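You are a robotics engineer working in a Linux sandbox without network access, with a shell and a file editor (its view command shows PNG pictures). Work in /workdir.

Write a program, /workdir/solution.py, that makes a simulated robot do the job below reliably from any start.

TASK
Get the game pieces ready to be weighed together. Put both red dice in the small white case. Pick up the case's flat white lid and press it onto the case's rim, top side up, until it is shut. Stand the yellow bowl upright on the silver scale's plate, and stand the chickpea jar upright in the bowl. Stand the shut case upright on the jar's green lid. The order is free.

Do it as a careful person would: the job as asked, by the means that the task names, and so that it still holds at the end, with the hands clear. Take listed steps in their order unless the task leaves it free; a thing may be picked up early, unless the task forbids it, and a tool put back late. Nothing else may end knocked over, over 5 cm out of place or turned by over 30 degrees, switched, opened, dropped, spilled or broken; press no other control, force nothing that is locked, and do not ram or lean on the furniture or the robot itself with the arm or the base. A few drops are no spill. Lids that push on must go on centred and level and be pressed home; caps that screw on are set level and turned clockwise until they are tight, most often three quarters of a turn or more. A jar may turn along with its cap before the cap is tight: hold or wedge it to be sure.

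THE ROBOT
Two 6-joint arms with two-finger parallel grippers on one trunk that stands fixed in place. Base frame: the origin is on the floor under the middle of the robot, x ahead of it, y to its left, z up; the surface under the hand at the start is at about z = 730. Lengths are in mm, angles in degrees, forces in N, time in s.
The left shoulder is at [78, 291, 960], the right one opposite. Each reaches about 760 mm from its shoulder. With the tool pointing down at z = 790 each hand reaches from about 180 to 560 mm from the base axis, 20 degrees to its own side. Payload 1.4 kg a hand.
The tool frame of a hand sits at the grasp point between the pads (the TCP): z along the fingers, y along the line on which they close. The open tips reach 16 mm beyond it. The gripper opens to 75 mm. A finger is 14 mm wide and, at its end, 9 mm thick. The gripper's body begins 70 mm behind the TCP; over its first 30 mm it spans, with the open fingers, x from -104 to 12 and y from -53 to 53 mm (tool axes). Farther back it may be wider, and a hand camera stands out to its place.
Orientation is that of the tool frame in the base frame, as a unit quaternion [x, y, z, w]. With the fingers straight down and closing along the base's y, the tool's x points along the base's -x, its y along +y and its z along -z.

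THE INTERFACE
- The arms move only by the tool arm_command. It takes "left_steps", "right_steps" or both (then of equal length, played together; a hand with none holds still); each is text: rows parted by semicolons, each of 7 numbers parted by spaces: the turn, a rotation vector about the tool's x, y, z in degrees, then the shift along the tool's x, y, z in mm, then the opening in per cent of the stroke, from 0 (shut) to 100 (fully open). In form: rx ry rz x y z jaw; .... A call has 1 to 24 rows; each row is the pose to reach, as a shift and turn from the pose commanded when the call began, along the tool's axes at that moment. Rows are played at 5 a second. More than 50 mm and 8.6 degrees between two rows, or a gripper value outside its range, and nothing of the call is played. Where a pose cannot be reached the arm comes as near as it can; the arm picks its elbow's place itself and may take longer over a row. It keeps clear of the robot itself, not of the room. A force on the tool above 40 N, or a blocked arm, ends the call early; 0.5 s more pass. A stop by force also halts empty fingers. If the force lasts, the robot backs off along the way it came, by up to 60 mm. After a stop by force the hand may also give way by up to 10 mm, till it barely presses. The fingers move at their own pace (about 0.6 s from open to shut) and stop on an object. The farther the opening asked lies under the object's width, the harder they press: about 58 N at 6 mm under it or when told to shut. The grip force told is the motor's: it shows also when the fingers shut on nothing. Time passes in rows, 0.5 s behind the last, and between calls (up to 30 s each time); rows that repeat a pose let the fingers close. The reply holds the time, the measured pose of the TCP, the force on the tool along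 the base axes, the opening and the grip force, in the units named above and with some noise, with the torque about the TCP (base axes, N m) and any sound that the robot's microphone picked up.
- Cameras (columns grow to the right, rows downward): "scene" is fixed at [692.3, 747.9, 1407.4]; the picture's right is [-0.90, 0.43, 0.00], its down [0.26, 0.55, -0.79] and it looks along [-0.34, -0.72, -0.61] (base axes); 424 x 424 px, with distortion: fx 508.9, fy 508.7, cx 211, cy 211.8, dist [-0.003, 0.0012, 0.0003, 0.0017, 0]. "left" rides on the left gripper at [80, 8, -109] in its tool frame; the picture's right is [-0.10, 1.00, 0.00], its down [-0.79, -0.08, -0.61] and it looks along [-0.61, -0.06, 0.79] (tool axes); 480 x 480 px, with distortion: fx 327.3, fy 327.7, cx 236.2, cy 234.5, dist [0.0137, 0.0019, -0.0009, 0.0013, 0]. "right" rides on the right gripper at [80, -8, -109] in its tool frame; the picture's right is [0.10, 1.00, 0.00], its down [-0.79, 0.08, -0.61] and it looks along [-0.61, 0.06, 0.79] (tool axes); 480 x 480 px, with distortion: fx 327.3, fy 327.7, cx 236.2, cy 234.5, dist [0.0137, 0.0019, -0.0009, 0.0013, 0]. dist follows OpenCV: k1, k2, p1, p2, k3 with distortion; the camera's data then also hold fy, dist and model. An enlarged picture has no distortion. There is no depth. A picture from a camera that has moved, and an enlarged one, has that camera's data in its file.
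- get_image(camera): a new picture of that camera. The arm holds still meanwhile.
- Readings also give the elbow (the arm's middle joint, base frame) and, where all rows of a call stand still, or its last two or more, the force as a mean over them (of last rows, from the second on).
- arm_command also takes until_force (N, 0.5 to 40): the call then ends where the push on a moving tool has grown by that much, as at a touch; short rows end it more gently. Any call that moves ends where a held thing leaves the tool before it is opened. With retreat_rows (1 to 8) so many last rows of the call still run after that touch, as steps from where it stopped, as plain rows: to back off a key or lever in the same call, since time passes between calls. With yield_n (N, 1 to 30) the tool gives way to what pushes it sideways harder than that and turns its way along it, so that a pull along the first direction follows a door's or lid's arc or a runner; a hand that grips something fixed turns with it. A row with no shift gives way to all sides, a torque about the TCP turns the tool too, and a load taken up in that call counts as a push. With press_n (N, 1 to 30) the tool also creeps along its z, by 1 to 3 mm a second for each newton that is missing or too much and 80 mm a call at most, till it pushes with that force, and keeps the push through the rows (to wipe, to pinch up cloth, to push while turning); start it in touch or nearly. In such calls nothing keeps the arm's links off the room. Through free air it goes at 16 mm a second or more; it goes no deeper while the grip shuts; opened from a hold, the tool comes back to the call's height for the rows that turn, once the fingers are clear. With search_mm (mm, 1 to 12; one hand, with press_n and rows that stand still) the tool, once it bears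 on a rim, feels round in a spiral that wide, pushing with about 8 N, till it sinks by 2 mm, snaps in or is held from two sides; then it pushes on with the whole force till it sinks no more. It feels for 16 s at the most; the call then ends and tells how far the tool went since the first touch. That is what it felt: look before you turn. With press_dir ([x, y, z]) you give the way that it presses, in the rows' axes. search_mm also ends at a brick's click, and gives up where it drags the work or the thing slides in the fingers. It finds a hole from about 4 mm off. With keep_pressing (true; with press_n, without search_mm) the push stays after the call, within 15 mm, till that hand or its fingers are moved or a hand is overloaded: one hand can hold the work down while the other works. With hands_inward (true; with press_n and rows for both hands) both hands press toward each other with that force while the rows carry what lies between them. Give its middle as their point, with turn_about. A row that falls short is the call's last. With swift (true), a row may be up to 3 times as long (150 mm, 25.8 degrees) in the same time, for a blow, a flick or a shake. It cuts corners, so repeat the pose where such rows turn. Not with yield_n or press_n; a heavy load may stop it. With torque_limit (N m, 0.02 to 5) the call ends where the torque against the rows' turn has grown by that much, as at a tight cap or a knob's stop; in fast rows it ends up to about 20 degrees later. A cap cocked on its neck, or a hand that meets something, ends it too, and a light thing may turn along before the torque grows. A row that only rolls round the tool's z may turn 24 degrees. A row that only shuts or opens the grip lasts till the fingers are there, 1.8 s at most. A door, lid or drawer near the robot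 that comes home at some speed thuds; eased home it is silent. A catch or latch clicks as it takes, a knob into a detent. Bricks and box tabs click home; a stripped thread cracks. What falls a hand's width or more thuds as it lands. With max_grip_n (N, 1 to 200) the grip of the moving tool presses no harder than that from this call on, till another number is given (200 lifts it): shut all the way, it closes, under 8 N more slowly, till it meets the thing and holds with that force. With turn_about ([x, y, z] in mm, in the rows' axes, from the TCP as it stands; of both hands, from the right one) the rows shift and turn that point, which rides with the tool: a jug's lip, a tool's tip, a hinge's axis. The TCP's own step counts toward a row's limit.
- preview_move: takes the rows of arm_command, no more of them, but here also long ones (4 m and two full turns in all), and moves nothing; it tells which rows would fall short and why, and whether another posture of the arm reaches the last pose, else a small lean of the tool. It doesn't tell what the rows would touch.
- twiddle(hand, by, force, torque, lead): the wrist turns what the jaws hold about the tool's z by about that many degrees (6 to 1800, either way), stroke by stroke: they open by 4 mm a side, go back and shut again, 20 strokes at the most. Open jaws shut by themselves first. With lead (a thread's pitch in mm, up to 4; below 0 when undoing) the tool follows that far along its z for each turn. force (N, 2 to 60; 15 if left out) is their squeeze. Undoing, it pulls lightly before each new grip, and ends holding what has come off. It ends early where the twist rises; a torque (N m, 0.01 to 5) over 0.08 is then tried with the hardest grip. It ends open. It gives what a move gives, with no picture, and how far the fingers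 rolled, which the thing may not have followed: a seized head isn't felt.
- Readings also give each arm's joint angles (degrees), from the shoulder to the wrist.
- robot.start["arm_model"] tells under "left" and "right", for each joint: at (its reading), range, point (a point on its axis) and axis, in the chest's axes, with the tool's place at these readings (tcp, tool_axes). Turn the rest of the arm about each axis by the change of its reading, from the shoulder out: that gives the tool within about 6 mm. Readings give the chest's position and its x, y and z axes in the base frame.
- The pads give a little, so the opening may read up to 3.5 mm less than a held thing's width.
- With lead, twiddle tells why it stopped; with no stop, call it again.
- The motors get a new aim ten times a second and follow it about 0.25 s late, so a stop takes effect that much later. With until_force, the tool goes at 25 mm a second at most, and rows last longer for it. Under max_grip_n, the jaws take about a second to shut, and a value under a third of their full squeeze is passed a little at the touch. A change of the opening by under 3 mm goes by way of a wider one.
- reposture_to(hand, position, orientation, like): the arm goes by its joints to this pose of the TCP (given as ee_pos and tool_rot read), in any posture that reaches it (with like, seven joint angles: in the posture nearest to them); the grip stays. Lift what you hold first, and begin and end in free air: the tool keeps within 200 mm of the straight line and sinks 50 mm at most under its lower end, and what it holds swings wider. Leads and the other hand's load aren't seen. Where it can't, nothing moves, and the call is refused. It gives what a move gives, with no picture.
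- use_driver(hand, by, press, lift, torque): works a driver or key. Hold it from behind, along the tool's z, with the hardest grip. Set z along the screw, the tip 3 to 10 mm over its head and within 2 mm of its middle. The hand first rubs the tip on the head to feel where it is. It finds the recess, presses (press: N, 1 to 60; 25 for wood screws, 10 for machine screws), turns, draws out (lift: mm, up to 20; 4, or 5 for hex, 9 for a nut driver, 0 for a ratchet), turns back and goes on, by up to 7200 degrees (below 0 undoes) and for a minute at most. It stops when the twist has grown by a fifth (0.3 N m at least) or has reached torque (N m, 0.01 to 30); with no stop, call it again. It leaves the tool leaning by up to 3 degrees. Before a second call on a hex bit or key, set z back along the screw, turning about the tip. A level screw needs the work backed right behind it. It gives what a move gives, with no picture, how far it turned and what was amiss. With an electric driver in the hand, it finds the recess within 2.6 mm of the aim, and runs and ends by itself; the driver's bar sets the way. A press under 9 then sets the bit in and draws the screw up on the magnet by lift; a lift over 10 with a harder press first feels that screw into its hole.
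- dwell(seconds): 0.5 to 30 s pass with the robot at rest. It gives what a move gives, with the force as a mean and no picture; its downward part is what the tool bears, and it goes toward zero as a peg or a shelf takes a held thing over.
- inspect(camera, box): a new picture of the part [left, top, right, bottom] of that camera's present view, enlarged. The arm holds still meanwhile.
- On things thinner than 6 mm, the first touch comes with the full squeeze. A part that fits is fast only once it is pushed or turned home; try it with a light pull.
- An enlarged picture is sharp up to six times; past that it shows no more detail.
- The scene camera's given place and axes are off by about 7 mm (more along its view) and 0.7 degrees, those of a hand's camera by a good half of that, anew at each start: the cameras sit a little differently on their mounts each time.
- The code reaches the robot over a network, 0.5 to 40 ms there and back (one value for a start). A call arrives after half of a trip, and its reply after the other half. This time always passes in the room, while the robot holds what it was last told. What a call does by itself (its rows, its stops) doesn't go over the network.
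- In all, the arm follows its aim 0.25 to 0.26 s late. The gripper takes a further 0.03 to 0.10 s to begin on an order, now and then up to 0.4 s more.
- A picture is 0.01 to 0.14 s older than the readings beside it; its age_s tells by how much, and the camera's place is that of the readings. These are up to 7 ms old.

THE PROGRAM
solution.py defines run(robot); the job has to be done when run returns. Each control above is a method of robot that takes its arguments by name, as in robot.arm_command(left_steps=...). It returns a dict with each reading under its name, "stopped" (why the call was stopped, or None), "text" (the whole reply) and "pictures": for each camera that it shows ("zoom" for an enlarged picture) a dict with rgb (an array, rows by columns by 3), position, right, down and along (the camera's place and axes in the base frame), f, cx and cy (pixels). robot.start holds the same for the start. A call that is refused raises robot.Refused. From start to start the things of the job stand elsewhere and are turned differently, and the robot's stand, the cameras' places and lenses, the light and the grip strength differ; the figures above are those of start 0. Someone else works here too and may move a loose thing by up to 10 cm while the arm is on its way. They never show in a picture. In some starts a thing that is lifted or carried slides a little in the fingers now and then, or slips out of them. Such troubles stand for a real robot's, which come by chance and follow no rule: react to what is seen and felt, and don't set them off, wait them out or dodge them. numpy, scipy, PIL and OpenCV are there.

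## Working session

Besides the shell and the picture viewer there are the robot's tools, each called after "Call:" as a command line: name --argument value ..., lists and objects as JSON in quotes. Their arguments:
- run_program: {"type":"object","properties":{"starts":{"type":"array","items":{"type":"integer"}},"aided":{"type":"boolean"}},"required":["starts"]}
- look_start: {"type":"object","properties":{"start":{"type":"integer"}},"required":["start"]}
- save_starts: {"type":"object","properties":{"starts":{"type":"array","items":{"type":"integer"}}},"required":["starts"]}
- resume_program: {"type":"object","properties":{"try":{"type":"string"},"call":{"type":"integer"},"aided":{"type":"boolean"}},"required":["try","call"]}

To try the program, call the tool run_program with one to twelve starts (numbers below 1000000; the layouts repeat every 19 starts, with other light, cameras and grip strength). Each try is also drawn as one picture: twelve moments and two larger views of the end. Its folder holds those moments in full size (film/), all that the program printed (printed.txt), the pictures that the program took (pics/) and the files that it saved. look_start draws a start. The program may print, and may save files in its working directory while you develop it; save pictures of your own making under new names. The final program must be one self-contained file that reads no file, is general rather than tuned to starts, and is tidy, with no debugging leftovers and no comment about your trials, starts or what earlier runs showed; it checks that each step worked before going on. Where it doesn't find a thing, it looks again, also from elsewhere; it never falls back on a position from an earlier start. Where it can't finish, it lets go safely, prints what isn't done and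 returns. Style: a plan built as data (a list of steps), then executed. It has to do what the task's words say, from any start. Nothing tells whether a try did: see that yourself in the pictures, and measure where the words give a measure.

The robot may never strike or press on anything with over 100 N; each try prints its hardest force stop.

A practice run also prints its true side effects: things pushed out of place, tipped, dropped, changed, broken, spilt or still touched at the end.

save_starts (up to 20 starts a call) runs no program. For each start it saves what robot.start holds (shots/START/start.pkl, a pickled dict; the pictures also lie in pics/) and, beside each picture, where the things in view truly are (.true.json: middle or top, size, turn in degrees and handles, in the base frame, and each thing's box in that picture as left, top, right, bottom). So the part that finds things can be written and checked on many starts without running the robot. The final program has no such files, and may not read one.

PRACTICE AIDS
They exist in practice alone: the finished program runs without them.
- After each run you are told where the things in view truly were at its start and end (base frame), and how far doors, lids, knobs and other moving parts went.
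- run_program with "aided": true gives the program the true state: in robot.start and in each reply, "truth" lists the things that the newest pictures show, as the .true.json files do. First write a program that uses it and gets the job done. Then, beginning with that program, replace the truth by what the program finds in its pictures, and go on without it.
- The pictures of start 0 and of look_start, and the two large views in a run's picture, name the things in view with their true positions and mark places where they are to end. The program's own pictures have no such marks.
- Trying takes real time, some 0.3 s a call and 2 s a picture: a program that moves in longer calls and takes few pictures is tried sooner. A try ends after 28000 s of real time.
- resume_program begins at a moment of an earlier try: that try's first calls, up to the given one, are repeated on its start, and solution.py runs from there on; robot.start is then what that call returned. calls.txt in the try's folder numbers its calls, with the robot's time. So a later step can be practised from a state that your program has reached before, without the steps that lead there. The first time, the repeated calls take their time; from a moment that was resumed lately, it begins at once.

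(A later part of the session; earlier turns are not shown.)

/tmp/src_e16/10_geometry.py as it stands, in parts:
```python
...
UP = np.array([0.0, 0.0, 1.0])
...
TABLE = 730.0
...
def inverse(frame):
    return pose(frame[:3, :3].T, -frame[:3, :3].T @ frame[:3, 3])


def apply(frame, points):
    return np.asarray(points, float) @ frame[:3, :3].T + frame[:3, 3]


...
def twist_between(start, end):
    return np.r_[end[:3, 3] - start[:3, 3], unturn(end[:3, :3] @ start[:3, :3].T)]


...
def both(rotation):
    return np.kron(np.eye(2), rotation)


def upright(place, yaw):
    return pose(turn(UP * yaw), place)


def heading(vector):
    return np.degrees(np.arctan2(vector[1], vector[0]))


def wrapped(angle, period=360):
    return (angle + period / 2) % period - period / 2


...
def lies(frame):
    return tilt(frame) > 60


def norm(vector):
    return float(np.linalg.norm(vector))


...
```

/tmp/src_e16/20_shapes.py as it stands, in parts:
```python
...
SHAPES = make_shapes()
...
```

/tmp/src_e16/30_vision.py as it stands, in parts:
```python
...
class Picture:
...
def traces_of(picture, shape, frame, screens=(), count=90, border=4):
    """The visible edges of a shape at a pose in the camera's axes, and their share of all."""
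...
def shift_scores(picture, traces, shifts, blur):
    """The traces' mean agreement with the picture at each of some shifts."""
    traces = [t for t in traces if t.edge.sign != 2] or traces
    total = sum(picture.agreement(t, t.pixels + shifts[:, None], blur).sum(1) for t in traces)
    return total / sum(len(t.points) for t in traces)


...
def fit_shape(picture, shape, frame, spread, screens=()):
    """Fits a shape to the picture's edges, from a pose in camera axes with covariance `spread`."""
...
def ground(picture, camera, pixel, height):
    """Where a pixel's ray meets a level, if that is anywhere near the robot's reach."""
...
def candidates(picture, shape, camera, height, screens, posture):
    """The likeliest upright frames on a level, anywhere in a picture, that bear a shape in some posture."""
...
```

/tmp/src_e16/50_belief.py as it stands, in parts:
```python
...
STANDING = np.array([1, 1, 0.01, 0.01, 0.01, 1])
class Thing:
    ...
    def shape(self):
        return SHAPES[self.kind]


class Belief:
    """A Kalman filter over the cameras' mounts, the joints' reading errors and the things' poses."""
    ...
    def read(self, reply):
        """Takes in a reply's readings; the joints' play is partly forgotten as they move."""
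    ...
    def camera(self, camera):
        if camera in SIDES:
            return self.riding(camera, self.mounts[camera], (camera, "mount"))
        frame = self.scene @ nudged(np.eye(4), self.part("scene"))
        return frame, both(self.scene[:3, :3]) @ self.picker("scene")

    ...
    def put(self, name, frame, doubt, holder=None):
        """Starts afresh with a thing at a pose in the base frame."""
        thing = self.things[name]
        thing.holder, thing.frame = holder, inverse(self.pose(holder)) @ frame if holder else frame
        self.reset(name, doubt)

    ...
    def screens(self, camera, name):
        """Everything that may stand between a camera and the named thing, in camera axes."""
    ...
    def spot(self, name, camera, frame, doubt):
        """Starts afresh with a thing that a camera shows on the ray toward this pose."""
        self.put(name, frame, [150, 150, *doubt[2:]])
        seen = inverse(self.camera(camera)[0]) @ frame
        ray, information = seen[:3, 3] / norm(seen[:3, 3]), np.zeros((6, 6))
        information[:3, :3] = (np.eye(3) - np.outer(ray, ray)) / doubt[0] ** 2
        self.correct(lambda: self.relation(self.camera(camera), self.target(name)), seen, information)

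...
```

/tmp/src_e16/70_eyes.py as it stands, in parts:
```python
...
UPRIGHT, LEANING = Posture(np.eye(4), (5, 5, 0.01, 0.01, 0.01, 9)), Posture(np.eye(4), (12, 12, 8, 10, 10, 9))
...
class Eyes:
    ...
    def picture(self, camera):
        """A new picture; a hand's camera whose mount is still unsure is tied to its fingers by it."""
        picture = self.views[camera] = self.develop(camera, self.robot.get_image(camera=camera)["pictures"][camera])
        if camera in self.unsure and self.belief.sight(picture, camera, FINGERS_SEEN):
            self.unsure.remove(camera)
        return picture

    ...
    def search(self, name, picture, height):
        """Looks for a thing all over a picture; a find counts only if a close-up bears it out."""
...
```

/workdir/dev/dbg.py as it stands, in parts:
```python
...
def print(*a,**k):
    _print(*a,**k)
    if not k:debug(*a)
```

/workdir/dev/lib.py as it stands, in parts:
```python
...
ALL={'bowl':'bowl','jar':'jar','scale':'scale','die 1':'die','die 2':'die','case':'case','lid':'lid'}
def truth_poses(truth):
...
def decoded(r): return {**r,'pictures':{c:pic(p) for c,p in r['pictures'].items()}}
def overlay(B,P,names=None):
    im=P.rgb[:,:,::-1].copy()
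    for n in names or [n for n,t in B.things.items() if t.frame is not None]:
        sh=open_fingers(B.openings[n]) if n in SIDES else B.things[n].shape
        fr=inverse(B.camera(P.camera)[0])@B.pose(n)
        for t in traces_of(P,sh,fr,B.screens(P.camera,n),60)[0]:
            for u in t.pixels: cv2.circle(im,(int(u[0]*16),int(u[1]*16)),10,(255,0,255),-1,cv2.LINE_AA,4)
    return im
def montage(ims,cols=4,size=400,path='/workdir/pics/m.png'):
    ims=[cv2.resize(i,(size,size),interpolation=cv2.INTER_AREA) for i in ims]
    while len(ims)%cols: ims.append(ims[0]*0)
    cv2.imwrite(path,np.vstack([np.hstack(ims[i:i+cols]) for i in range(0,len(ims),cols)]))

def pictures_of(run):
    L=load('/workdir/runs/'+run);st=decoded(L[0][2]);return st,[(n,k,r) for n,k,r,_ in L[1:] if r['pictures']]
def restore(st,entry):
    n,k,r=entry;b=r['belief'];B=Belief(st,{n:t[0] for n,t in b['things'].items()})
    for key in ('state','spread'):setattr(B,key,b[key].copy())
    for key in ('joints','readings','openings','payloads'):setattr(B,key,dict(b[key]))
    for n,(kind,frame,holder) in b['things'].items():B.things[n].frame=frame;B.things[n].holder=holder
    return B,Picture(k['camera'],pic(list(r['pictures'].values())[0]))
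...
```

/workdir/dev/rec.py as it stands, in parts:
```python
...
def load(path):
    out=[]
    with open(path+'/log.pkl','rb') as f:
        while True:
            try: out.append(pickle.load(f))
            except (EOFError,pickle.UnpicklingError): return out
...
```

View /workdir/runs/031_start134/film.png

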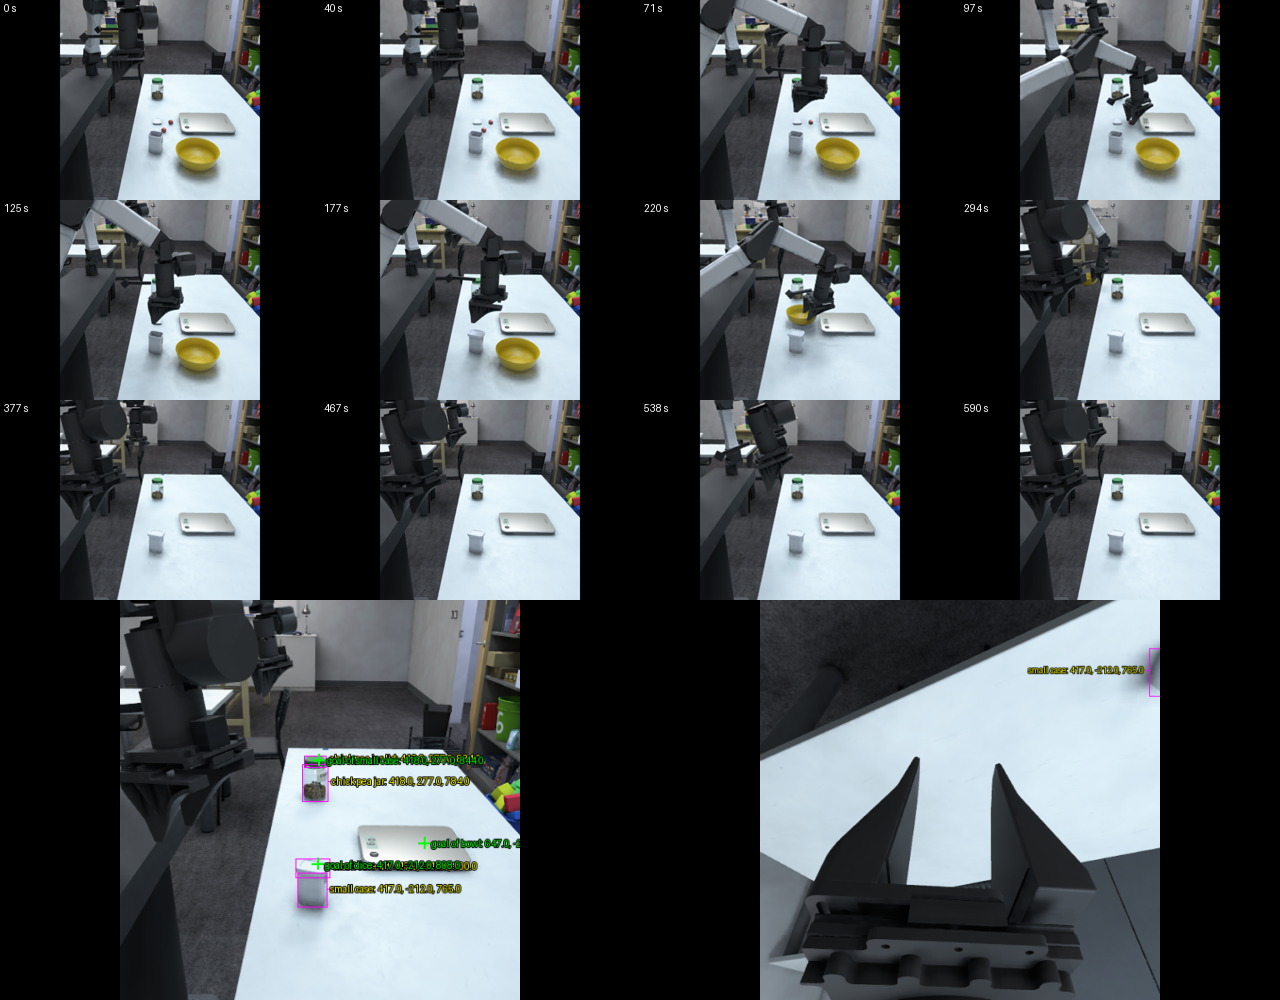

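```bash
cd /workdir && head -40 runs/031_start134/debug.txt | cut -c1-170; cat src/30_vision.py | sed -n 150,264p; sed -n 175,287p src/50_belief.py
```

```text
   #-1 s 
   #0 s search bowl+0.90/1.0/2
found bowl scene [ 542.7 -288.1  730. ]
   #1 s search jar+0.79/1.0/1
found jar scene [409.6 268.8 730. ]
   #2 s search scale+0.62/1.0/7 search scale-0.37/1.0/-1
   #3 s search scale-0.43/1.0/-1 search scale+0.60/1.0/5
   #4 s search scale-0.49/0.7/-1 search scale+0.61/0.9/9
   #5 s search case+0.91/1.0/2
found case scene [ 410.2 -223.7  730. ]
   #6 s search lid+0.64/1.0/2
found lid scene [413.1  -6.6 730. ]
   #7 s search die 1-0.47/1.0/-1 search die 1+0.67/1.0/3 search die 1+0.98/1.0/2 search die 1+0.99/1.0/2
found die 1 scene [440.2 -89.9 730. ]
   #8 s search die 2-0.43/1.0/-1 search die 2+1.00/1.0/1 search die 2+1.00/1.0/4 search die 2+1.00/1.0/15
found die 2 scene [472.  -20.9 730. ]
   #9 s bowl+0.97/1.0/5 jar+0.69/1.0/2 case+0.93/1.0/4 lid+0.67/1.0/1
   #10 s search scale-0.44/0.7/-1 search scale+0.63/0.9/9
found scale scene [223.  433.3 730. ]
   #11 l jar+0.94/0.7/3 case+0.87/0.8/5 lid+0.81/1.0/1 die 2+0.72/1.0/3
   #12 r bowl+0.91/0.4/2 case+0.64/1.0/6 lid+0.72/0.9/1 die 1-0.47/1.0/-1
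   #13 s bowl+0.97/1.0/5 jar+0.66/1.0/2 case+0.93/1.0/3 lid+0.67/1.0/1 scale+0.53/0.9/1
put the first die in the case
pick die 1 right [440.7  28.6 752.5  29.1   0.   30.    0. ]
   #14 r lid+0.80/0.6/2 die 1+0.95/1.0/3 die 2+0.82/1.0/2
   #15 r die 1+0.90/1.0/3
   #16 r lid+0.83/0.5/1 die 1+0.89/1.0/2 die 2+0.87/1.0/1
   #17 r die 1+0.77/1.0/3
  at grasp [ 0.1 -0.5  1.5 -0.1  0.2 -0.1] [3.9 2.1 0.1]
  width 14.7
   #18 r lid+0.82/0.9/1 die 1+0.91/0.4/1 die 2+0.81/0.6/1
   #19 r die 1+0.91/0.4/0
   #20 r bowl+0.90/0.4/2 case+0.85/1.0/4 die 1+0.82/0.4/0 die 2+0.65/0.7/2
   #21 r case+0.89/1.0/2 die 1+0.88/0.4/0
   #22 s case+0.66/0.9/1
   #23 r bowl+0.80/0.3/0 case+0.75/0.8/4 die 1+0.68/0.4/0
   #24 r case+0.79/0.8/3 die 1+0.85/0.4/0
   lower 6 [0.1 0.3 0.1 0.1 0.1 0.2] [ 0.5 -0.3  2. ]
   #25 r bowl+0.86/0.3/1 case+0.86/0.9/3
   #26 r case+0.81/0.9/4

def best_shift(picture, shape, frame, spread, screens):
    """Slides the outline over the part of the picture that `spread` allows; gives a twist."""
    middle = apply(frame, UP * shape.height / 2)
    depth, zoom = middle[2], picture.focus[0] / middle[2]
    moves = zoom * np.array([[1, 0, -middle[0] / depth], [0, 1, -middle[1] / depth]])
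    moves = moves @ lever(middle - frame[:3, 3])[:3]
    window = moves @ spread @ moves.T + np.eye(2) * 0.5
    reach = np.minimum(3.5 * np.sqrt(np.diag(window)), 170)
    rest = spread - spread @ moves.T @ np.linalg.solve(window, moves @ spread)
    size = max(shape.radius, shape.height / 2) * zoom
    warp = size * np.sqrt(rest[2, 2] / depth ** 2 + np.radians(1) ** 2 * np.trace(rest[3:, 3:]) / 2)
    blur = min((1.0, 1.6, 2.5, 4.0), key=lambda b: abs(b - max(0.6 * warp, reach.max() / 40)))
    traces = traces_of(picture, shape, frame, screens, 36, -reach.max() / 2)[0]
    if reach.max() < 3.5 or not traces:
        return np.zeros(6), reach.max()
    axes = [np.arange(-(r // blur), r // blur + 1) * blur for r in reach]
    shifts = np.stack(np.meshgrid(*axes), -1).reshape(-1, 2)
    strain = (shifts @ np.linalg.inv(window) * shifts).sum(1)
    shifts, strain = shifts[strain < 14], strain[strain < 14]
    shift = shifts[np.argmax(shift_scores(picture, traces, shifts, blur) - 0.008 * strain)]
    return spread @ moves.T @ np.linalg.solve(window, shift), min(max(2 * warp, 1.5 * blur), 18)


def fit_shape(picture, shape, frame, spread, screens=()):
    """Fits a shape to the picture's edges, from a pose in camera axes with covariance `spread`."""
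    twist, reach = best_shift(picture, shape, frame, spread, screens)
    prior = np.linalg.inv(spread + np.eye(6) * 1e-4)
    zoom = picture.focus[0] / frame[2, 3]
    noise, finest = np.hypot(0.4, 0.2 * zoom), max(2.0, 0.8 * zoom)
    stages = [r for r in (18, 12, 8, 8, 5.5, 5.5, 4, 3) if finest < r <= max(reach * 1.3, 4)]
    for reach in stages + [finest] * 3:
        current = nudged(frame, twist)
        traces, share = traces_of(picture, shape, current, screens)
        if not traces:
            return None
        measured = [picture.offsets(t, reach, 0.8 if reach < 7 else 1.6) for t in traces]
        offset, weight = (np.concatenate(column) for column in zip(*measured))
        seen = apply(current, np.vstack([t.points for t in traces]))
        normal = np.vstack([t.normals for t in traces]) * picture.focus / seen[:, 2:]
        slope = np.c_[normal, -(normal * seen[:, :2]).sum(1) / seen[:, 2]]
        rows = np.c_[slope, np.radians(np.cross(seen - current[:3, 3], slope))]
        step = np.zeros(6)
        for _ in range(4):
            miss = offset - rows @ step
            trust = weight / (1 + (miss / (0.45 * reach)) ** 2) ** 2 / (3 * noise ** 2 + 0.1 * reach ** 2)
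            information = rows.T @ (rows * trust[:, None])
            step = np.linalg.solve(information + prior, rows.T @ (trust * offset) - prior @ twist)
        twist = twist + step
    straight = np.concatenate([
        picture.agreement(t, t.pixels + t.normals * (o - 1.5 * (t.edge.sign == 2))[:, None], 1.0) > 0.03
        for t, (o, _) in zip(traces, measured)])
    good = (weight > 0) & straight & (np.abs(miss) < 0.55 * finest)
    free = np.linalg.solve(information + 1e-3 * prior, rows.T @ (trust * miss))
    return Fit(nudged(frame, twist + free), information, good.mean(), int(good.sum()), share)


def ground(picture, camera, pixel, height):
    """Where a pixel's ray meets a level, if that is anywhere near the robot's reach."""
    ray = camera[:3, :3] @ picture.rays(pixel)
    if ray[2] > -0.15:
        return None
    place = camera[:3, 3] + ray * (height - camera[2, 3]) / ray[2]
    return place if place[0] > 0 and np.hypot(place[0] - 60, abs(place[1]) - 300) < 850 else None


def red_spots(picture, camera, height):
    """The places of red patches of a die's size on a level surface, the reddest first."""
    redness, found = picture.channel("red"), []
    count, labels, stats, middles = cv2.connectedComponentsWithStats(
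        cv2.morphologyEx((redness > 0.2).astype(np.uint8), cv2.MORPH_CLOSE, np.ones((3, 3), np.uint8)))
    for label in range(1, count):
        place = ground(picture, camera, middles[label], height + 8)
        if place is not None:
            side = 16 * picture.focus[0] / apply(inverse(camera), place)[2]
            peak = redness[labels == label].max()
            if 0.2 < stats[label, cv2.CC_STAT_AREA] / side ** 2 < 3 and peak > 0.3:
                found.append((peak, upright(place - 8 * UP, 0)))
    return [frame for _, frame in sorted(found, key=lambda f: -f[0])[:5]]


def candidates(picture, shape, camera, height, screens, posture):
    """The likeliest upright frames on a level, anywhere in a picture, that bear a shape in some posture."""
    view, found, cell = inverse(camera), [], 60
    rise, lying = apply(posture.frame, UP * shape.height / 2)[2], lies(posture.frame)
    for u in range(cell // 2, picture.size + cell // 2, cell):
        for v in range(cell // 2, picture.size + cell // 2, cell):
            middle = ground(picture, camera, [u, v], height + rise)
            if middle is None:
                continue
            size = (shape.height / 2 if lying else shape.radius) * picture.focus[0] / apply(view, middle)[2]
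            blur = 1.0 if size < 20 else 1.6 if size < 35 else 2.5 if size < 60 else 4.0
            span = np.arange(-cell / 2, cell / 2, max(blur, 1.5))
            shifts = np.stack(np.meshgrid(span, span), -1).reshape(-1, 2)
            best = (0.0, None, 0)
            for yaw in np.arange(0, 180 if lying else shape.period or 1, 15):
                frame = view @ upright(middle - UP * rise, yaw) @ posture.frame
                traces = traces_of(picture, shape, frame, (), 28, -cell)[0]
                if traces:
                    scores = shift_scores(picture, traces, shifts, blur)
                    best = max(best, (scores.max(), shifts[scores.argmax()], yaw), key=lambda b: b[0])
            middle = None if best[1] is None else ground(picture, camera, best[1] + [u, v], height + rise)
            if middle is not None:
                found.append((best[0], upright(middle - UP * rise, best[2])))
    fits, loose = [], both(view[:3, :3]) @ np.diag(np.maximum(posture.doubt, [6, 6, 4, 1, 1, 0]))
    for _, frame in sorted(found, key=lambda f: -f[0])[:14]:
        seen = view @ frame @ posture.frame
        fit = fit_shape(picture, shape, seen, loose @ loose.T, screens)
        if fit and fit.quality > 0.4 and traces_of(picture, shape, seen, screens)[1] > 0.4:
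            fits.append((fit.quality, frame))
    result = []
    for _, frame in sorted(fits, key=lambda f: -f[0]):
        if all(norm(twist_between(frame, other)) > 15 for other in result):
            result.append(frame)
    return result[:3]
    def touch(self, side, height):
        """Takes in that a hand's lowest fingertip rests on a level surface."""
        tips = np.vstack([(FINGER[0] + [0, self.openings[side] / 2, 0]) * [1, sign, 1] for sign in (-1, 1)])
        tip = pose(None, tips[apply(self.pose(side), tips)[:, 2].argmin()])

        def relation():
            hand, slope = self.hand(side)
            return hand @ tip, lever(hand[:3, :3] @ tip[:3, 3]) @ slope

        measured = relation()[0]
        debug("   touch", round(measured[2, 3] - height, 1))
        measured[2, 3] = height
        self.correct(relation, measured, np.diag([0, 0, 1 / 1.5 ** 2, 0, 0, 0]))

    def screens(self, camera, name):
        """Everything that may stand between a camera and the named thing, in camera axes."""
        view = inverse(self.camera(camera)[0])
        result = [Screen(view, BEAM_HULL, 0)]
        for other, thing in self.things.items():
            if other != name and thing.frame is not None:
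                frame = view @ self.pose(other)
                if frame[2, 3] > -thing.shape.radius and not (other == "bowl" and self.in_bowl(name)):
                    result += [Screen(frame, planes, 1.0 if other == "scale" else -0.7) for planes in thing.shape.hulls]
        for side, chain in self.chains.items():
            hand, own = view @ self.pose(side), side == camera
            held = name in self.things and self.things[name].holder == side
            if name != side:
                result += [Screen(hand @ pose(None, [0, sign * self.openings[side] / 2, 0]), planes,
                                  -1.0 if own or held else -4)
                           for sign, hulls in FINGER_HULLS.items() for planes in hulls]
            result.append(Screen(hand, PALM_HULL, -1 if own else -8))
            if not own:
                result += [Screen(hand, WRIST_HULL, -8), Screen(hand, CAMERA_HULL, -5)]
                _, axes, points = chain.forward(self.joints[side])
                for start, end in (points[1:3], points[2:4]):
                    along = (end - start) / norm(end - start)
                    link = pose(np.column_stack([np.cross(axes[1], along), axes[1], along]), start)
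                    result.append(Screen(view @ link, LINK_HULL, -5))
        return result

    def in_bowl(self, name):
        if name not in self.known():
            return False
        place = (self.pose(name) - self.pose("bowl"))[:3, 3]
        return norm(place[:2]) < BOWL_RADIUS and 0 < place[2] < BOWL_HEIGHT

    def expectation(self, camera, name):
        """A thing's shape and pose as a camera should see it, its slope, and what may hide it."""
        shape = open_fingers(self.openings[name]) if name in SIDES else self.things[name].shape
        return shape, *self.relation(self.camera(camera), self.target(name)), self.screens(camera, name)

    def share(self, picture, name):
        """How much of a thing's outline a camera should have in view."""
        shape, frame, _, screens = self.expectation(picture.camera, name)
        return traces_of(picture, shape, frame, screens, 30)[1]

    def spot(self, name, camera, frame, doubt):
        """Starts afresh with a thing that a camera shows on the ray toward this pose."""
        self.put(name, frame, [150, 150, *doubt[2:]])
        seen = inverse(self.camera(camera)[0]) @ frame
        ray, information = seen[:3, 3] / norm(seen[:3, 3]), np.zeros((6, 6))
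        information[:3, :3] = (np.eye(3) - np.outer(ray, ray)) / doubt[0] ** 2
        self.correct(lambda: self.relation(self.camera(camera), self.target(name)), seen, information)

    def sight(self, picture, name, least=PLAUSIBLE):
        """Looks for a thing, or a hand's fingers, where it is expected, and learns from the fit.

        Gives the fit's quality if it is there, 0 if it is not, None if too little of it is in view.
        """
        shape, frame, slope, screens = self.expectation(picture.camera, name)
        share = traces_of(picture, shape, frame, screens, 30)[1]
        if share < 0.25 or shape.radius * picture.focus[0] / norm(frame[:3, 3]) < 7:
            return None
        per_mm = np.r_[1e-4 + 0.5 / picture.focus, 0.004 + 4 / shape.radius ** 2]
        floor = np.r_[[0.1, 0.1, 0.4] + norm(frame[:3, 3]) * per_mm, np.full(3, 0.25 + 12 / shape.radius)]
        aim = both(Rotation.align_vectors([frame[:3, 3] / norm(frame[:3, 3])], [UP])[0].as_matrix())
        floor = aim @ np.diag((shape.roughness * floor) ** 2) @ aim.T
        spread = slope @ self.spread @ slope.T
        fits = [fit_shape(picture, shape, shifted(frame, UP * depth), spread + floor, screens)
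                for depth in ((0, -6, 6, -12, 12) if name in SIDES else (0,))]
        fit = max(filter(None, fits), key=lambda fit: fit.quality, default=None)
        debug.last = fit, share, -1
        if fit is None or fit.count < 12 or fit.quality * min(1, fit.share / (0.7 * share)) < least:
            return 0.0 if share > 0.5 else None
        information = np.linalg.solve(np.eye(6) + fit.information @ floor, fit.information)
        miss = twist_between(frame, fit.frame)
        strain = miss @ np.linalg.solve(np.eye(6) + information @ spread, information) @ miss
        debug.last = fit, share, strain
        if strain > 45:
            return 0.0
        self.correct(lambda: self.relation(self.camera(picture.camera), self.target(name)), fit.frame, information)
        return fit.quality

    def snapshot(self):
        return copy.deepcopy((self.state, self.spread, self.joints, self.readings,
                              [(thing.frame, thing.holder) for thing in self.things.values()]))

    def restore(self, snapshot):
        self.state, self.spread, self.joints, self.readings, places = copy.deepcopy(snapshot)
        for thing, place in zip(self.things.values(), places):
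            thing.frame, thing.holder = place

    def suppose(self, side, frame):
        """Sets an arm as if it stood at a pose, to judge the view from there."""
        self.readings[side] = self.reading_for(side, frame)
        self.joints[side] = self.chains[side].solve(self.readings[side], stretch=True)

    def known(self):
        return [name for name, thing in self.things.items() if thing.frame is not None]

    def standing(self):
        return [name for name in self.known() if not self.things[name].holder]
```

```bash
cd /workdir/dev && cat t_scale.py | head -30; cat t_find.py; ls ../shots | wc -l; python3 - <<'E'
from lib import *
st,P=pictures_of('031_start134')
ims=[]
for j in (2,3,4,10,71,72):
    B,p=restore(st,P[j]);ims.append(overlay(B,p,['scale']))
montage(ims,3,480)
E
```

```text
from lib import *
import collections
base=SHAPES['scale'];e=base.edges
V={'old':e,'grey0':[e[0],e[1]._replace(colour='grey',sign=0),e[2]._replace(sign=0)],'grey0b':[e[0],e[1]._replace(colour='grey',sign=0),e[2]],
   'grey0c3':[e[0]._replace(contrast=2),e[1]._replace(colour='grey',sign=0,contrast=2),e[2]._replace(sign=0,contrast=2)]}
R=collections.defaultdict(list);N=collections.Counter()
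for f in sorted(glob.glob('/tmp/set_*.pkl')):
    st,P=pickle.load(open(f,'rb'))
    for j,en in enumerate(P):
        th=en[2]['belief']['things']['scale'];key=(en[1]['camera'][0]=='s',en[0][0])
        if th[1] is None or j<12 or j%3 or N[f,key]>=4:continue
        B,p=restore(st,en);sh,fr,sl,sc=B.expectation(p.camera,'scale')
        if traces_of(p,sh,fr,sc,30)[1]<.5:continue
        N[f,key]+=1;sp=sl@B.spread@sl.T+np.diag([1,1,2,.4,.4,.4])**2
        for v,edges in V.items():
            s=base._replace(edges=edges);a=fit_shape(p,s,fr,sp,sc);b=fit_shape(p,s,fr@upright([0,0,0],180),sp,sc);c=fit_shape(p,s,fr@upright([45,40,0],10),sp,sc)
            R[v,key].append([x.quality if x else 0 for x in (a,b,c)])
for k in sorted(R):
    a=np.array(R[k]);print(k,len(a),'true',np.percentile(a[:,0],[2,10,50]),'flip',np.percentile(a[:,1],[50,98]),'margin',np.percentile(a[:,0]-a[:,1],[2,10]),'moved',np.percentile(a[:,2],[50,98]))
from lib import *
import time
# t_find.py run name idx...: search offline; close-ups are cut from the picture
debug.quiet=False;debug.lines=sys.stdout
class Fake:
    def inspect(s,camera,box):
        p=s.p;k=p.size/(box[2]-box[0]);M=np.array([[k,0,-k*box[0]+(k-1)/2],[0,k,-k*box[1]+(k-1)/2]])
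        g=p.given;c=M@[*p.centre,1]
        return {'pictures':{'zoom':dict(rgb=cv2.warpAffine(p.rgb,M,(p.size,p.size),flags=cv2.INTER_CUBIC),f=p.focus[0]*k,cx=c[0],cy=c[1],right=g[:3,0],down=g[:3,1],along=g[:3,2],position=g[:3,3])}}
if __name__=='__main__':
  run,name=sys.argv[1:3];st,P=pictures_of(run);ims=[]
  for j in map(int,sys.argv[3:]):
    E=Eyes.__new__(Eyes);B,p=restore(st,P[j]);E.belief=B;E.robot=Fake();E.robot.p=p;E.views={p.camera:p};B.forget(name);t0=time.time()
    E.study(p,B.known());ok=E.search(name,p,TABLE);print(j,ok,round(time.time()-t0,1),ok and (apply(B.pose(name),UP*B.things[name].shape.height/2),round(tilt(B.pose(name)),1)))
    ims.append(overlay(B,p))
  montage(ims,3,480)
19
```

View /workdir/pics/m.png

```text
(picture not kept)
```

```bash
cd /workdir && sed -n 1,149p src/30_vision.py; grep -h "search scale" runs/02*/debug.txt runs/03*/debug.txt | cut -c1-100 | awk '{ $1=""; print }' | sort | uniq -c | sort -k3 | awk '{print}' | wc -l; for f in runs/02[0157]*/debug.txt runs/031*/debug.txt; do n=${f#*start}; n=${n%/*}; echo "$((n%19)) $n $(grep -B1 'found scale' $f | head -2| tr '\n' ' ' | sed 's/search scale//g' | cut -c1-110)"; done | sort -n
```

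```text
# ---------------------------------------------------------------- edges in pictures

# Points along one edge: on the thing, in the picture, and the outward normal there.
Trace = namedtuple("Trace", "edge points pixels normals")
Screen = namedtuple("Screen", "frame planes shrink")
Fit = namedtuple("Fit", "frame information quality count share")


class Picture:
    def __init__(self, camera, data):
        self.camera, self.rgb, self.size = camera, data["rgb"], data["rgb"].shape[0]
        self.focus = np.array([data["f"], data.get("fy", data["f"])])
        self.centre = np.array([data["cx"], data["cy"]])
        self.lens = np.array(data.get("dist", np.zeros(5)))
        axes = np.column_stack([data["right"], data["down"], data["along"]])
        self.given = pose(Rotation.from_matrix(axes).as_matrix(), data["position"])
        self.cache = {}

    def project(self, points):
        flat = points[..., :2] / np.maximum(points[..., 2:], 5)
        if self.lens.any():
            k1, k2, p1, p2 = self.lens[:4]
            x, y = flat[..., 0], flat[..., 1]
            r = np.minimum(x * x + y * y, 2)
            gain = 1 + k1 * r + k2 * r * r
            flat = np.stack([x * gain + 2 * p1 * x * y + p2 * (r + 2 * x * x),
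                             y * gain + p1 * (r + 2 * y * y) + 2 * p2 * x * y], -1)
        return flat * self.focus + self.centre

    def rays(self, pixels):
        flat = (np.asarray(pixels, float) - self.centre) / self.focus
        return np.concatenate([flat, np.ones_like(flat[..., :1])], -1)

    def channel(self, colour, blur=0.8):
        if (colour, blur) not in self.cache:
            r, g, b = cv2.split(cv2.GaussianBlur(self.rgb.astype(np.float32), (0, 0), blur))
            total = r + g + b + 40
            if colour == "grey":
                image = np.sqrt(total / 100)
            elif colour == "dark red":
                image = self.channel("red", blur) - 0.3 * self.channel("grey", blur)
            else:
                excess = {"red": r - np.maximum(g, b), "yellow": np.minimum(r, g) - b,
                          "green": g - (r + b) / 2}[colour]
                image = 2 * excess / total
            self.cache[colour, blur] = image
        return self.cache[colour, blur]

    def slopes(self, colour, contrast, blur):
        """The colour's gradient, softly limited to length one, as two flat arrays."""
        if (colour, contrast, blur) not in self.cache:
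            image = self.channel(colour, blur)
            x, y = (cv2.Sobel(image, cv2.CV_32F, a, 1 - a) * (blur / 4) for a in (1, 0))
            size = np.hypot(x, y) + contrast * (0.025 if colour == "grey" else 0.06)
            x, y = x / size, y / size
            for part in (x, y):
                part[[0, -1]] = part[:, [0, -1]] = 0
            self.cache[colour, contrast, blur] = x.ravel(), y.ravel()
        return self.cache[colour, contrast, blur]

    def agreement(self, trace, pixels, blur):
        """How well the gradient at these pixels suits the trace's edge, from -1 to 1."""
        x, y = self.slopes(trace.edge.colour, trace.edge.contrast, blur)
        whole = np.clip(np.rint(pixels).astype(np.int32), 0, self.size - 1)
        at = whole[..., 1] * self.size + whole[..., 0]
        x, y, (nx, ny) = x[at], y[at], trace.normals.T.astype(np.float32)
        across = x * nx + y * ny
        across = -trace.edge.sign * across if abs(trace.edge.sign) == 1 else np.abs(across)
        return across - np.abs(x * ny - y * nx)

    def offsets(self, trace, reach, blur):
        """How far along each normal the nearest clear edge lies, and its weight."""
        span = int(np.ceil(reach)) + 1
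        steps = np.arange(-span - 3, span + 4, dtype=float)
        along = trace.normals[:, ::-1] * [1, -1]
        grid = trace.pixels[:, None] + steps[:, None] * trace.normals[:, None]
        image, value = self.channel(trace.edge.colour, blur), 0
        for side in (-1.5, 0, 1.5):
            where = (grid + side * along[:, None]).astype(np.float32)
            value = value + cv2.remap(image, where, None, cv2.INTER_LINEAR,
                                      borderMode=cv2.BORDER_REPLICATE) / 3
        if trace.edge.sign == 2:
            step = (value[:, :-6] + value[:, 6:]) / 2 - value[:, 3:-3]
        else:
            step = value[:, 2:-4] - value[:, 4:-2]
            step = step * trace.edge.sign if trace.edge.sign else np.abs(step)
        step = step / trace.edge.contrast
        steps, middle = steps[4:-4], step[:, 1:-1]
        peak = (middle >= step[:, :-2]) & (middle > step[:, 2:]) & (middle > 0.011)
        merit = np.where(peak, np.sqrt(np.abs(middle)) * np.exp(-0.8 * (steps / reach) ** 2), 0)
        rows, best = np.arange(len(merit)), merit.argmax(1)
        before, top, after = (step[rows, best + k] for k in range(3))
        found = merit.max(1) > 0
        fine = np.where(found, 0.5 * (before - after) / np.minimum(before - 2 * top + after, -1e-9), 0)
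        return steps[best] + fine, np.where(found, np.abs(top) / (np.abs(top) + 0.03), 0)


def traces_of(picture, shape, frame, screens=(), count=90, border=4):
    """The visible edges of a shape at a pose in the camera's axes, and their share of all."""
    eye, traces, total = inverse(frame)[:3, 3], [], 0
    screens = [(inverse(s.frame)[:3, 3], inverse(s.frame) @ frame, s) for s in screens]
    for edge in shape.edges:
        corners = edge.points
        seen = apply(frame, corners)
        level = edge.kind in ("face", "brow")
        if seen[:, 2].min() < 15 or level and eye[2] - corners[0, 2] < 0.15 * norm(eye - corners[0]):
            continue
        flat = picture.project(seen)
        a = cv2.convexHull(flat.astype(np.float32), returnPoints=False).ravel() \
            if edge.kind == "solid" else np.arange(len(corners))
        b = np.roll(a, -1)
        outward = np.sign((flat[a, 0] * flat[b, 1] - flat[b, 0] * flat[a, 1]).sum())
        if edge.kind == "line":
            a, b = a[:-1], b[:-1]
        run = flat[b] - flat[a]
        length = np.hypot(*run.T) + 1e-9
        ends = np.r_[0, np.cumsum(length)]
        number = int(np.clip(ends[-1] / 2.5, 8, count))
        spots = (np.arange(number) + 0.5) * ends[-1] / number
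        piece = np.searchsorted(ends, spots) - 1
        part = ((spots - ends[piece]) / length[piece])[:, None]
        a, b = a[piece], b[piece]
        points = corners[a] * (1 - part) + corners[b] * part
        pixels = picture.project(apply(frame, points))
        normals = outward * run[piece][:, ::-1] * [1, -1] / length[piece][:, None]
        keep = np.ones(number, bool)
        if edge.kind == "brow":
            side = (corners[b] - corners[a])[:, [1, 0]] * [1, -1]
            keep = (side * (eye - points)[:, :2]).sum(1) > 0.2 * norm(eye) * np.hypot(*side.T)
        elif edge.kind == "solid" and len(shape.hulls) > 1:
            beyond = points + 0.5 * (points - eye) * (edge.colour == "grey")
            for planes in shape.hulls:
                keep &= ~screened(planes, eye, beyond, 0.4)
        total += keep.sum()
        keep &= ((pixels > border) & (pixels < picture.size - 1 - border)).all(1)
        for screen_eye, into, screen in screens:
            if keep.any():
                keep &= ~screened(screen.planes, screen_eye, apply(into, points), screen.shrink)
        if keep.any():
            traces.append(Trace(edge, points[keep], pixels[keep], normals[keep]))
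    return traces, sum(len(t.points) for t in traces) / max(total, 1)


def shift_scores(picture, traces, shifts, blur):
    """The traces' mean agreement with the picture at each of some shifts."""
    traces = [t for t in traces if t.edge.sign != 2] or traces
    total = sum(picture.agreement(t, t.pixels + shifts[:, None], blur).sum(1) for t in traces)
    return total / sum(len(t.points) for t in traces)

142
0 133    #2 s +0.84/1.0/4 -0.39/1.0/-1 found scale scene [636.1 -52.6 730. ] 
0 57    #2 s +0.84/1.0/21 -0.42/1.0/-1 found scale scene [625.5 -62.1 730. ] 
0 76    #2 s +0.82/1.0/17 -0.45/1.0/-1 found scale scene [626.9 -59.6 730. ] 
1 134    #10 s -0.44/0.7/-1 +0.63/0.9/9 found scale scene [223.  433.3 730. ] 
1 58    #2 s -0.36/1.0/-1 +0.91/1.0/24 found scale scene [620.4 -29.8 730. ] 
1 77    #2 s -0.46/1.0/-1 +0.93/1.0/12 found scale scene [633.8 -27.1 730. ] 
2 135    #2 s +0.93/1.0/3 -0.50/1.0/-1 found scale scene [ 565.4 -127.   730. ] 
2 40    #2 s -0.38/0.9/-1 +0.82/0.9/7 found scale scene [ 554.6 -121.   730. ] 
2 78    #2 s -0.40/1.0/-1 +0.85/1.0/5 found scale scene [ 545.  -136.7  730. ] 
3 136    #2 s +0.92/1.0/9 -0.47/1.0/-1 found scale scene [665.7 -31.5 730. ] 
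3 60    #2 s +0.93/1.0/12 -0.47/1.0/-1 found scale scene [666.9 -20.5 730. ] 
3 79    #2 s +0.85/1.0/5 -0.43/1.0/-1 found scale scene [661.6 -27.  730. ] 
4 118    #2 s +0.90/1.0/10 -0.48/1.0/-1 found scale scene [612.3 -78.8 730. ] 
4 137    #3 s +0.81/1.0/23 -0.41/1.0/-1 found scale scene [629.2 -72.5 730. ] 
4 80    #13 r -0.49/1.0/-1 +0.70/1.0/8 found scale right [620.2 -68.5 730. ] 
5 100    #3 s +0.92/1.0/13 -0.42/1.0/-1 found scale scene [644.7 -14.9 730. ] 
5 119    #20 l -0.50/0.9/-1 +0.82/0.8/0 found scale left [645.3 -17.6 730. ] 
5 138    #14 l +0.82/0.8/3 -0.82/0.8/3 found scale left [638.4 -18.6 730. ] 
5 81    #2 s +0.88/1.0/4 -0.43/1.0/-1 found scale scene [631.8 -21.2 730. ] 
6 101    #2 s +0.85/1.0/5 -0.46/1.0/-1 found scale scene [ 583.9 -117.3  730. ] 
6 120    #2 s +0.88/1.0/2 +0.51/1.0/12 found scale scene [ 575.5 -115.3  730. ] 
6 139    #2 s +0.95/1.0/2 -0.40/1.0/-1 found scale scene [ 587.6 -120.3  730. ] 
6 44    #2 s +0.95/1.0/23 -0.47/1.0/-1 found scale scene [ 571.5 -123.9  730. ] 
6 82    #2 s +0.89/1.0/3 -0.45/1.0/-1 found scale scene [ 572.9 -119.5  730. ] 
7 102    #2 s +0.97/1.0/4 -0.39/1.0/-1 found scale scene [558.1 -95.4 730. ] 
7 121    #2 s +0.53/1.0/7 +0.90/1.0/16 found scale scene [546.5 -92.6 730. ] 
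7 140    #2 s +0.96/1.0/2 -0.49/1.0/-1 found scale scene [552.2 -85.6 730. ] 
7 83    #2 s +0.90/1.0/8 -0.42/1.0/-1 found scale scene [553.8 -86.3 730. ] 
8 103    #2 s +0.88/1.0/5 -0.48/1.0/-1 found scale scene [ 491.3 -487.9  730. ] 
8 122    #2 s +0.90/1.0/9 -0.45/1.0/-1 found scale scene [ 489.7 -493.3  730. ] 
8 141    #2 s +0.87/1.0/2 +0.50/1.0/12 found scale scene [ 471.2 -481.2  730. ] 
8 84    #2 s +0.76/1.0/4 -0.41/1.0/-1 found scale scene [ 487.6 -488.8  730. ] 
9 104    #2 s -0.48/1.0/-1 +0.90/1.0/3 found scale scene [ 535.8 -489.6  730. ] 
9 123    #2 s -0.45/1.0/-1 +0.88/1.0/2 found scale scene [ 537.8 -486.4  730. ] 
9 47    #2 s +0.83/1.0/4 -0.45/1.0/-1 found scale scene [ 534.6 -481.9  730. ] 
9 85    #2 s +0.90/1.0/6 -0.44/1.0/-1 found scale scene [ 530.5 -489.8  730. ] 
10 105    #2 s +0.92/1.0/10 -0.46/1.0/-1 found scale scene [585.6  -3.6 730. ] 
10 124    #2 s +0.93/1.0/3 -0.48/1.0/-1 found scale scene [589.2   5.9 730. ] 
10 48    #2 s +0.94/1.0/2 -0.40/1.0/-1 found scale scene [585.7  15.1 730. ] 
10 86    #2 s +0.80/1.0/7 -0.37/1.0/-1 found scale scene [587.    0.5 730. ] 
11 106    #3 s +0.85/1.0/4 -0.42/1.0/-1 found scale scene [ 627.  -167.1  730. ] 
11 125    #2 s +0.86/1.0/3 -0.50/1.0/-1 found scale scene [ 628.6 -171.9  730. ] 
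11 87    #2 s +0.91/1.0/7 -0.45/1.0/-1 found scale scene [ 640.5 -176.1  730. ] 
12 107    #2 s -0.46/1.0/-1 +0.83/1.0/6 found scale scene [ 563.9 -149.   730. ] 
12 126    #3 s +0.88/1.0/8 -0.49/1.0/-1 found scale scene [ 553.8 -133.1  730. ] 
12 50    #2 s +0.97/1.0/6 -0.49/1.0/-1 found scale scene [ 558.9 -141.5  730. ] 
13 108    #2 s +0.91/1.0/4 -0.45/1.0/-1 found scale scene [704.8  21.2 730. ] 
13 127    #2 s +0.89/0.9/2 +0.57/0.7/10 found scale scene [717.   33.5 730. ] 
13 51    #2 s +0.78/1.0/8 -0.40/1.0/-1 found scale scene [701.9   9.8 730. ] 
14 109    #2 s +0.90/1.0/10 -0.49/1.0/-1 found scale scene [ 692. -160.  730.] 
14 128    #2 s +0.86/1.0/2 -0.44/1.0/-1 found scale scene [ 695.2 -172.5  730. ] 
15 110    #2 s -0.46/0.8/-1 +0.86/1.0/22 found scale scene [669.8  -7.8 730. ] 
15 129    #2 s +0.88/1.0/4 +0.51/1.0/12 found scale scene [679.7 -18.  730. ] 
15 53    #2 s +0.84/0.9/7 -0.40/0.6/-1 found scale scene [677.6  -9.7 730. ] 
16 111    #20 l -0.34/0.9/-1 +0.74/0.9/12 found scale left [ 579.3 -125.4  730. ] 
16 130    #24 r -0.39/1.0/-1 +0.77/1.0/4 found scale right [ 581.  -112.7  730. ] 
17 131    #2 s +0.84/1.0/9 -0.40/1.0/-1 found scale scene [654.  -49.9 730. ] 
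17 55    #2 s +0.80/1.0/30 -0.33/1.0/-1 found scale scene [639.4 -49.1 730. ] 
18 132    #2 s +0.87/1.0/3 -0.49/1.0/-1 found scale scene [723.1 -37.4 730. ] 
18 56    #2 s +0.97/1.0/9 -0.49/1.0/-1 found scale scene [714.1 -34.4 730. ] 
```

```bash
cd /workdir/dev && nproc; ls ../shots ../shots/0 ../shots/0/pics; cat > mk_starts.py <<'E'
from lib import *
import re,json
out={}
for d in sorted(glob.glob('/workdir/runs/*_start*')):
    n=int(re.search(r'start(\d+)',d)[1])
    if n in out or not os.path.exists(d+'/log.pkl'):continue
    try: st=pickle.load(open(d+'/log.pkl','rb'))[2]
    except Exception: continue
    if st.get('time',0)>0.5:continue
    out[n]=st
print(len(out));pickle.dump(out,open('/tmp/starts.pkl','wb'))
E
python3 mk_starts.py; head -c 900 ../shots/0/pics/*scene.true.json
```

```text
2
../shots:
0
1
10
11
12
13
14
15
16
17
18
2
3
4
5
6
7
8
9

../shots/0:
pics
start.pkl

../shots/0/pics:
000_left.json
000_left.png
000_left.true.json
000_right.json
000_right.png
000_right.true.json
000_scene.json
000_scene.png
000_scene.true.json
79
{"time_s": 0.0, "things": [{"name": "dice", "centre": [227.0, 29.0, 738.0], "size": [16.0, 16.0, 16.0], "yaw": -3.0, "tilt": 0, "foot_top_z": [730.0, 746.0], "box": [260, 211, 270, 222]}, {"name": "small case", "centre": [392.0, -15.0, 765.0], "size": [48.0, 34.0, 71.0], "yaw": 104.0, "tilt": 0, "foot_top_z": [730.0, 801.0], "box": [171, 194, 196, 236]}, {"name": "dice", "centre": [419.0, 227.0, 738.0], "size": [16.0, 16.0, 16.0], "yaw": 85.0, "tilt": 0, "foot_top_z": [730.0, 746.0], "box": [220, 304, 231, 317]}, {"name": "bowl", "centre": [511.0, -261.0, 758.0], "size": [140.0, 136.0, 56.0], "yaw": -19.0, "tilt": 0, "foot_top_z": [730.0, 786.0], "box": [63, 148, 124, 191]}, {"name": "kitchen scale pan", "top": [648.0, -68.0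, 748.0], "size": [146.0, 140.0], "yaw": -135.0}, {"name": "chickpea jar", "centre": [631.0, 216.0, 784.0], "size": [68.0, 68.0, 108.0], "yaw": -16.0, "tilt": 0, "foo
```

```bash
cd /workdir/dev && cat > t_cand2.py <<'E'
from lib import *
import json,time,collections
S=pickle.load(open('/tmp/starts.pkl','rb'))
def truth(n):
    T={}
    for f in glob.glob(f'/workdir/shots/{n%19}/pics/*.true.json'):T.update(truth_poses(json.load(open(f))['things']))
    return T
if __name__=='__main__':
  if len(sys.argv)>2:exec(open(sys.argv[2]).read())
  for name in sys.argv[1].split(','):
    ranks={};t0=time.time()
    for n,st in S.items():
        st=decoded(st);B=Belief(st,ALL);p=Picture('scene',st['pictures']['scene']);T=truth(n)
        if name not in T:continue
        for o in ('bowl','jar'):
            if o!=name and name!='bowl' and o in T:B.put(o,T[o],STANDING)
        c=candidates(p,SHAPES[name],B.camera('scene')[0],TABLE,B.screens('scene',name),UPRIGHT)
        per={'scale':180}.get(name,SHAPES[name].period)
        ok=[norm((f-T[name])[:2,3])<32 and (not per or abs(wrapped(heading(f[:3,0])-heading(T[name][:3,0]),per))<20) for f in c]
        ranks[n]=ok.index(True) if True in ok else -1
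    print(name,collections.Counter(ranks.values()),[(n,n%19) for n,r in ranks.items() if r<0],round((time.time()-t0)/len(S),2),'s')
E
python3 t_cand2.py scale,lid,case
```

```text
Still running in the background as job /tmp/bash_jobs.1000/555c74f49746 (pid 5180).
```

```bash
cd /workdir/dev && cat > v_cand.py <<'E'
def candidates(picture, shape, camera, height, screens, posture):
    """The likeliest upright frames on a level, anywhere in a picture, that bear a shape in some posture."""
    view, cell = inverse(camera), 60
    rise, lying = apply(posture.frame, UP * shape.height / 2)[2], lies(posture.frame)

    def best_near(pixel):
        middle, best = ground(picture, camera, pixel, height + rise), (0.0, pixel, 0)
        if middle is not None:
            size = (shape.height / 2 if lying else shape.radius) * picture.focus[0] / apply(view, middle)[2]
            blur = 1.0 if size < 20 else 1.6 if size < 35 else 2.5 if size < 60 else 4.0
            span = np.arange(-cell / 2, cell / 2, max(blur, 1.5))
            shifts = np.stack(np.meshgrid(span, span), -1).reshape(-1, 2)
            for yaw in np.arange(0, 180 if lying else shape.period or 1, 15):
                frame = view @ upright(middle - UP * rise, yaw) @ posture.frame
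                traces = traces_of(picture, shape, frame, (), 28, -cell)[0]
                if traces:
                    scores = shift_scores(picture, traces, shifts, blur)
                    best = max(best, (scores.max(), pixel + shifts[scores.argmax()], yaw), key=lambda b: b[0])
        return best

    steps = range(cell // 2, picture.size + cell // 2, cell)
    spots = sorted((best_near(np.array(pixel)) for pixel in itertools.product(steps, steps)), key=lambda s: -s[0])[:14]
    fits, loose = [], both(view[:3, :3]) @ np.diag(np.maximum(posture.doubt, [6, 6, 4, 1, 1, 0]))
    for score, pixel, yaw in spots + [best_near(spot[1]) for spot in spots[:7]]:
        middle = ground(picture, camera, pixel, height + rise)
        if score and middle is not None:
            frame = upright(middle - UP * rise, yaw)
            seen = view @ frame @ posture.frame
            fit = fit_shape(picture, shape, seen, loose @ loose.T, screens)
            if fit and fit.quality > 0.4 and traces_of(picture, shape, seen, screens)[1] > 0.4:
                fits.append((fit.quality, frame))
    result = []
    for _, frame in sorted(fits, key=lambda f: -f[0]):
        if all(norm(twist_between(frame, other)) > 15 for other in result):
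            result.append(frame)
    return result[:3]
E
sleep 120; cat /tmp/bash_jobs.1000/555c74f49746/std*
```

```text
(no output)
```

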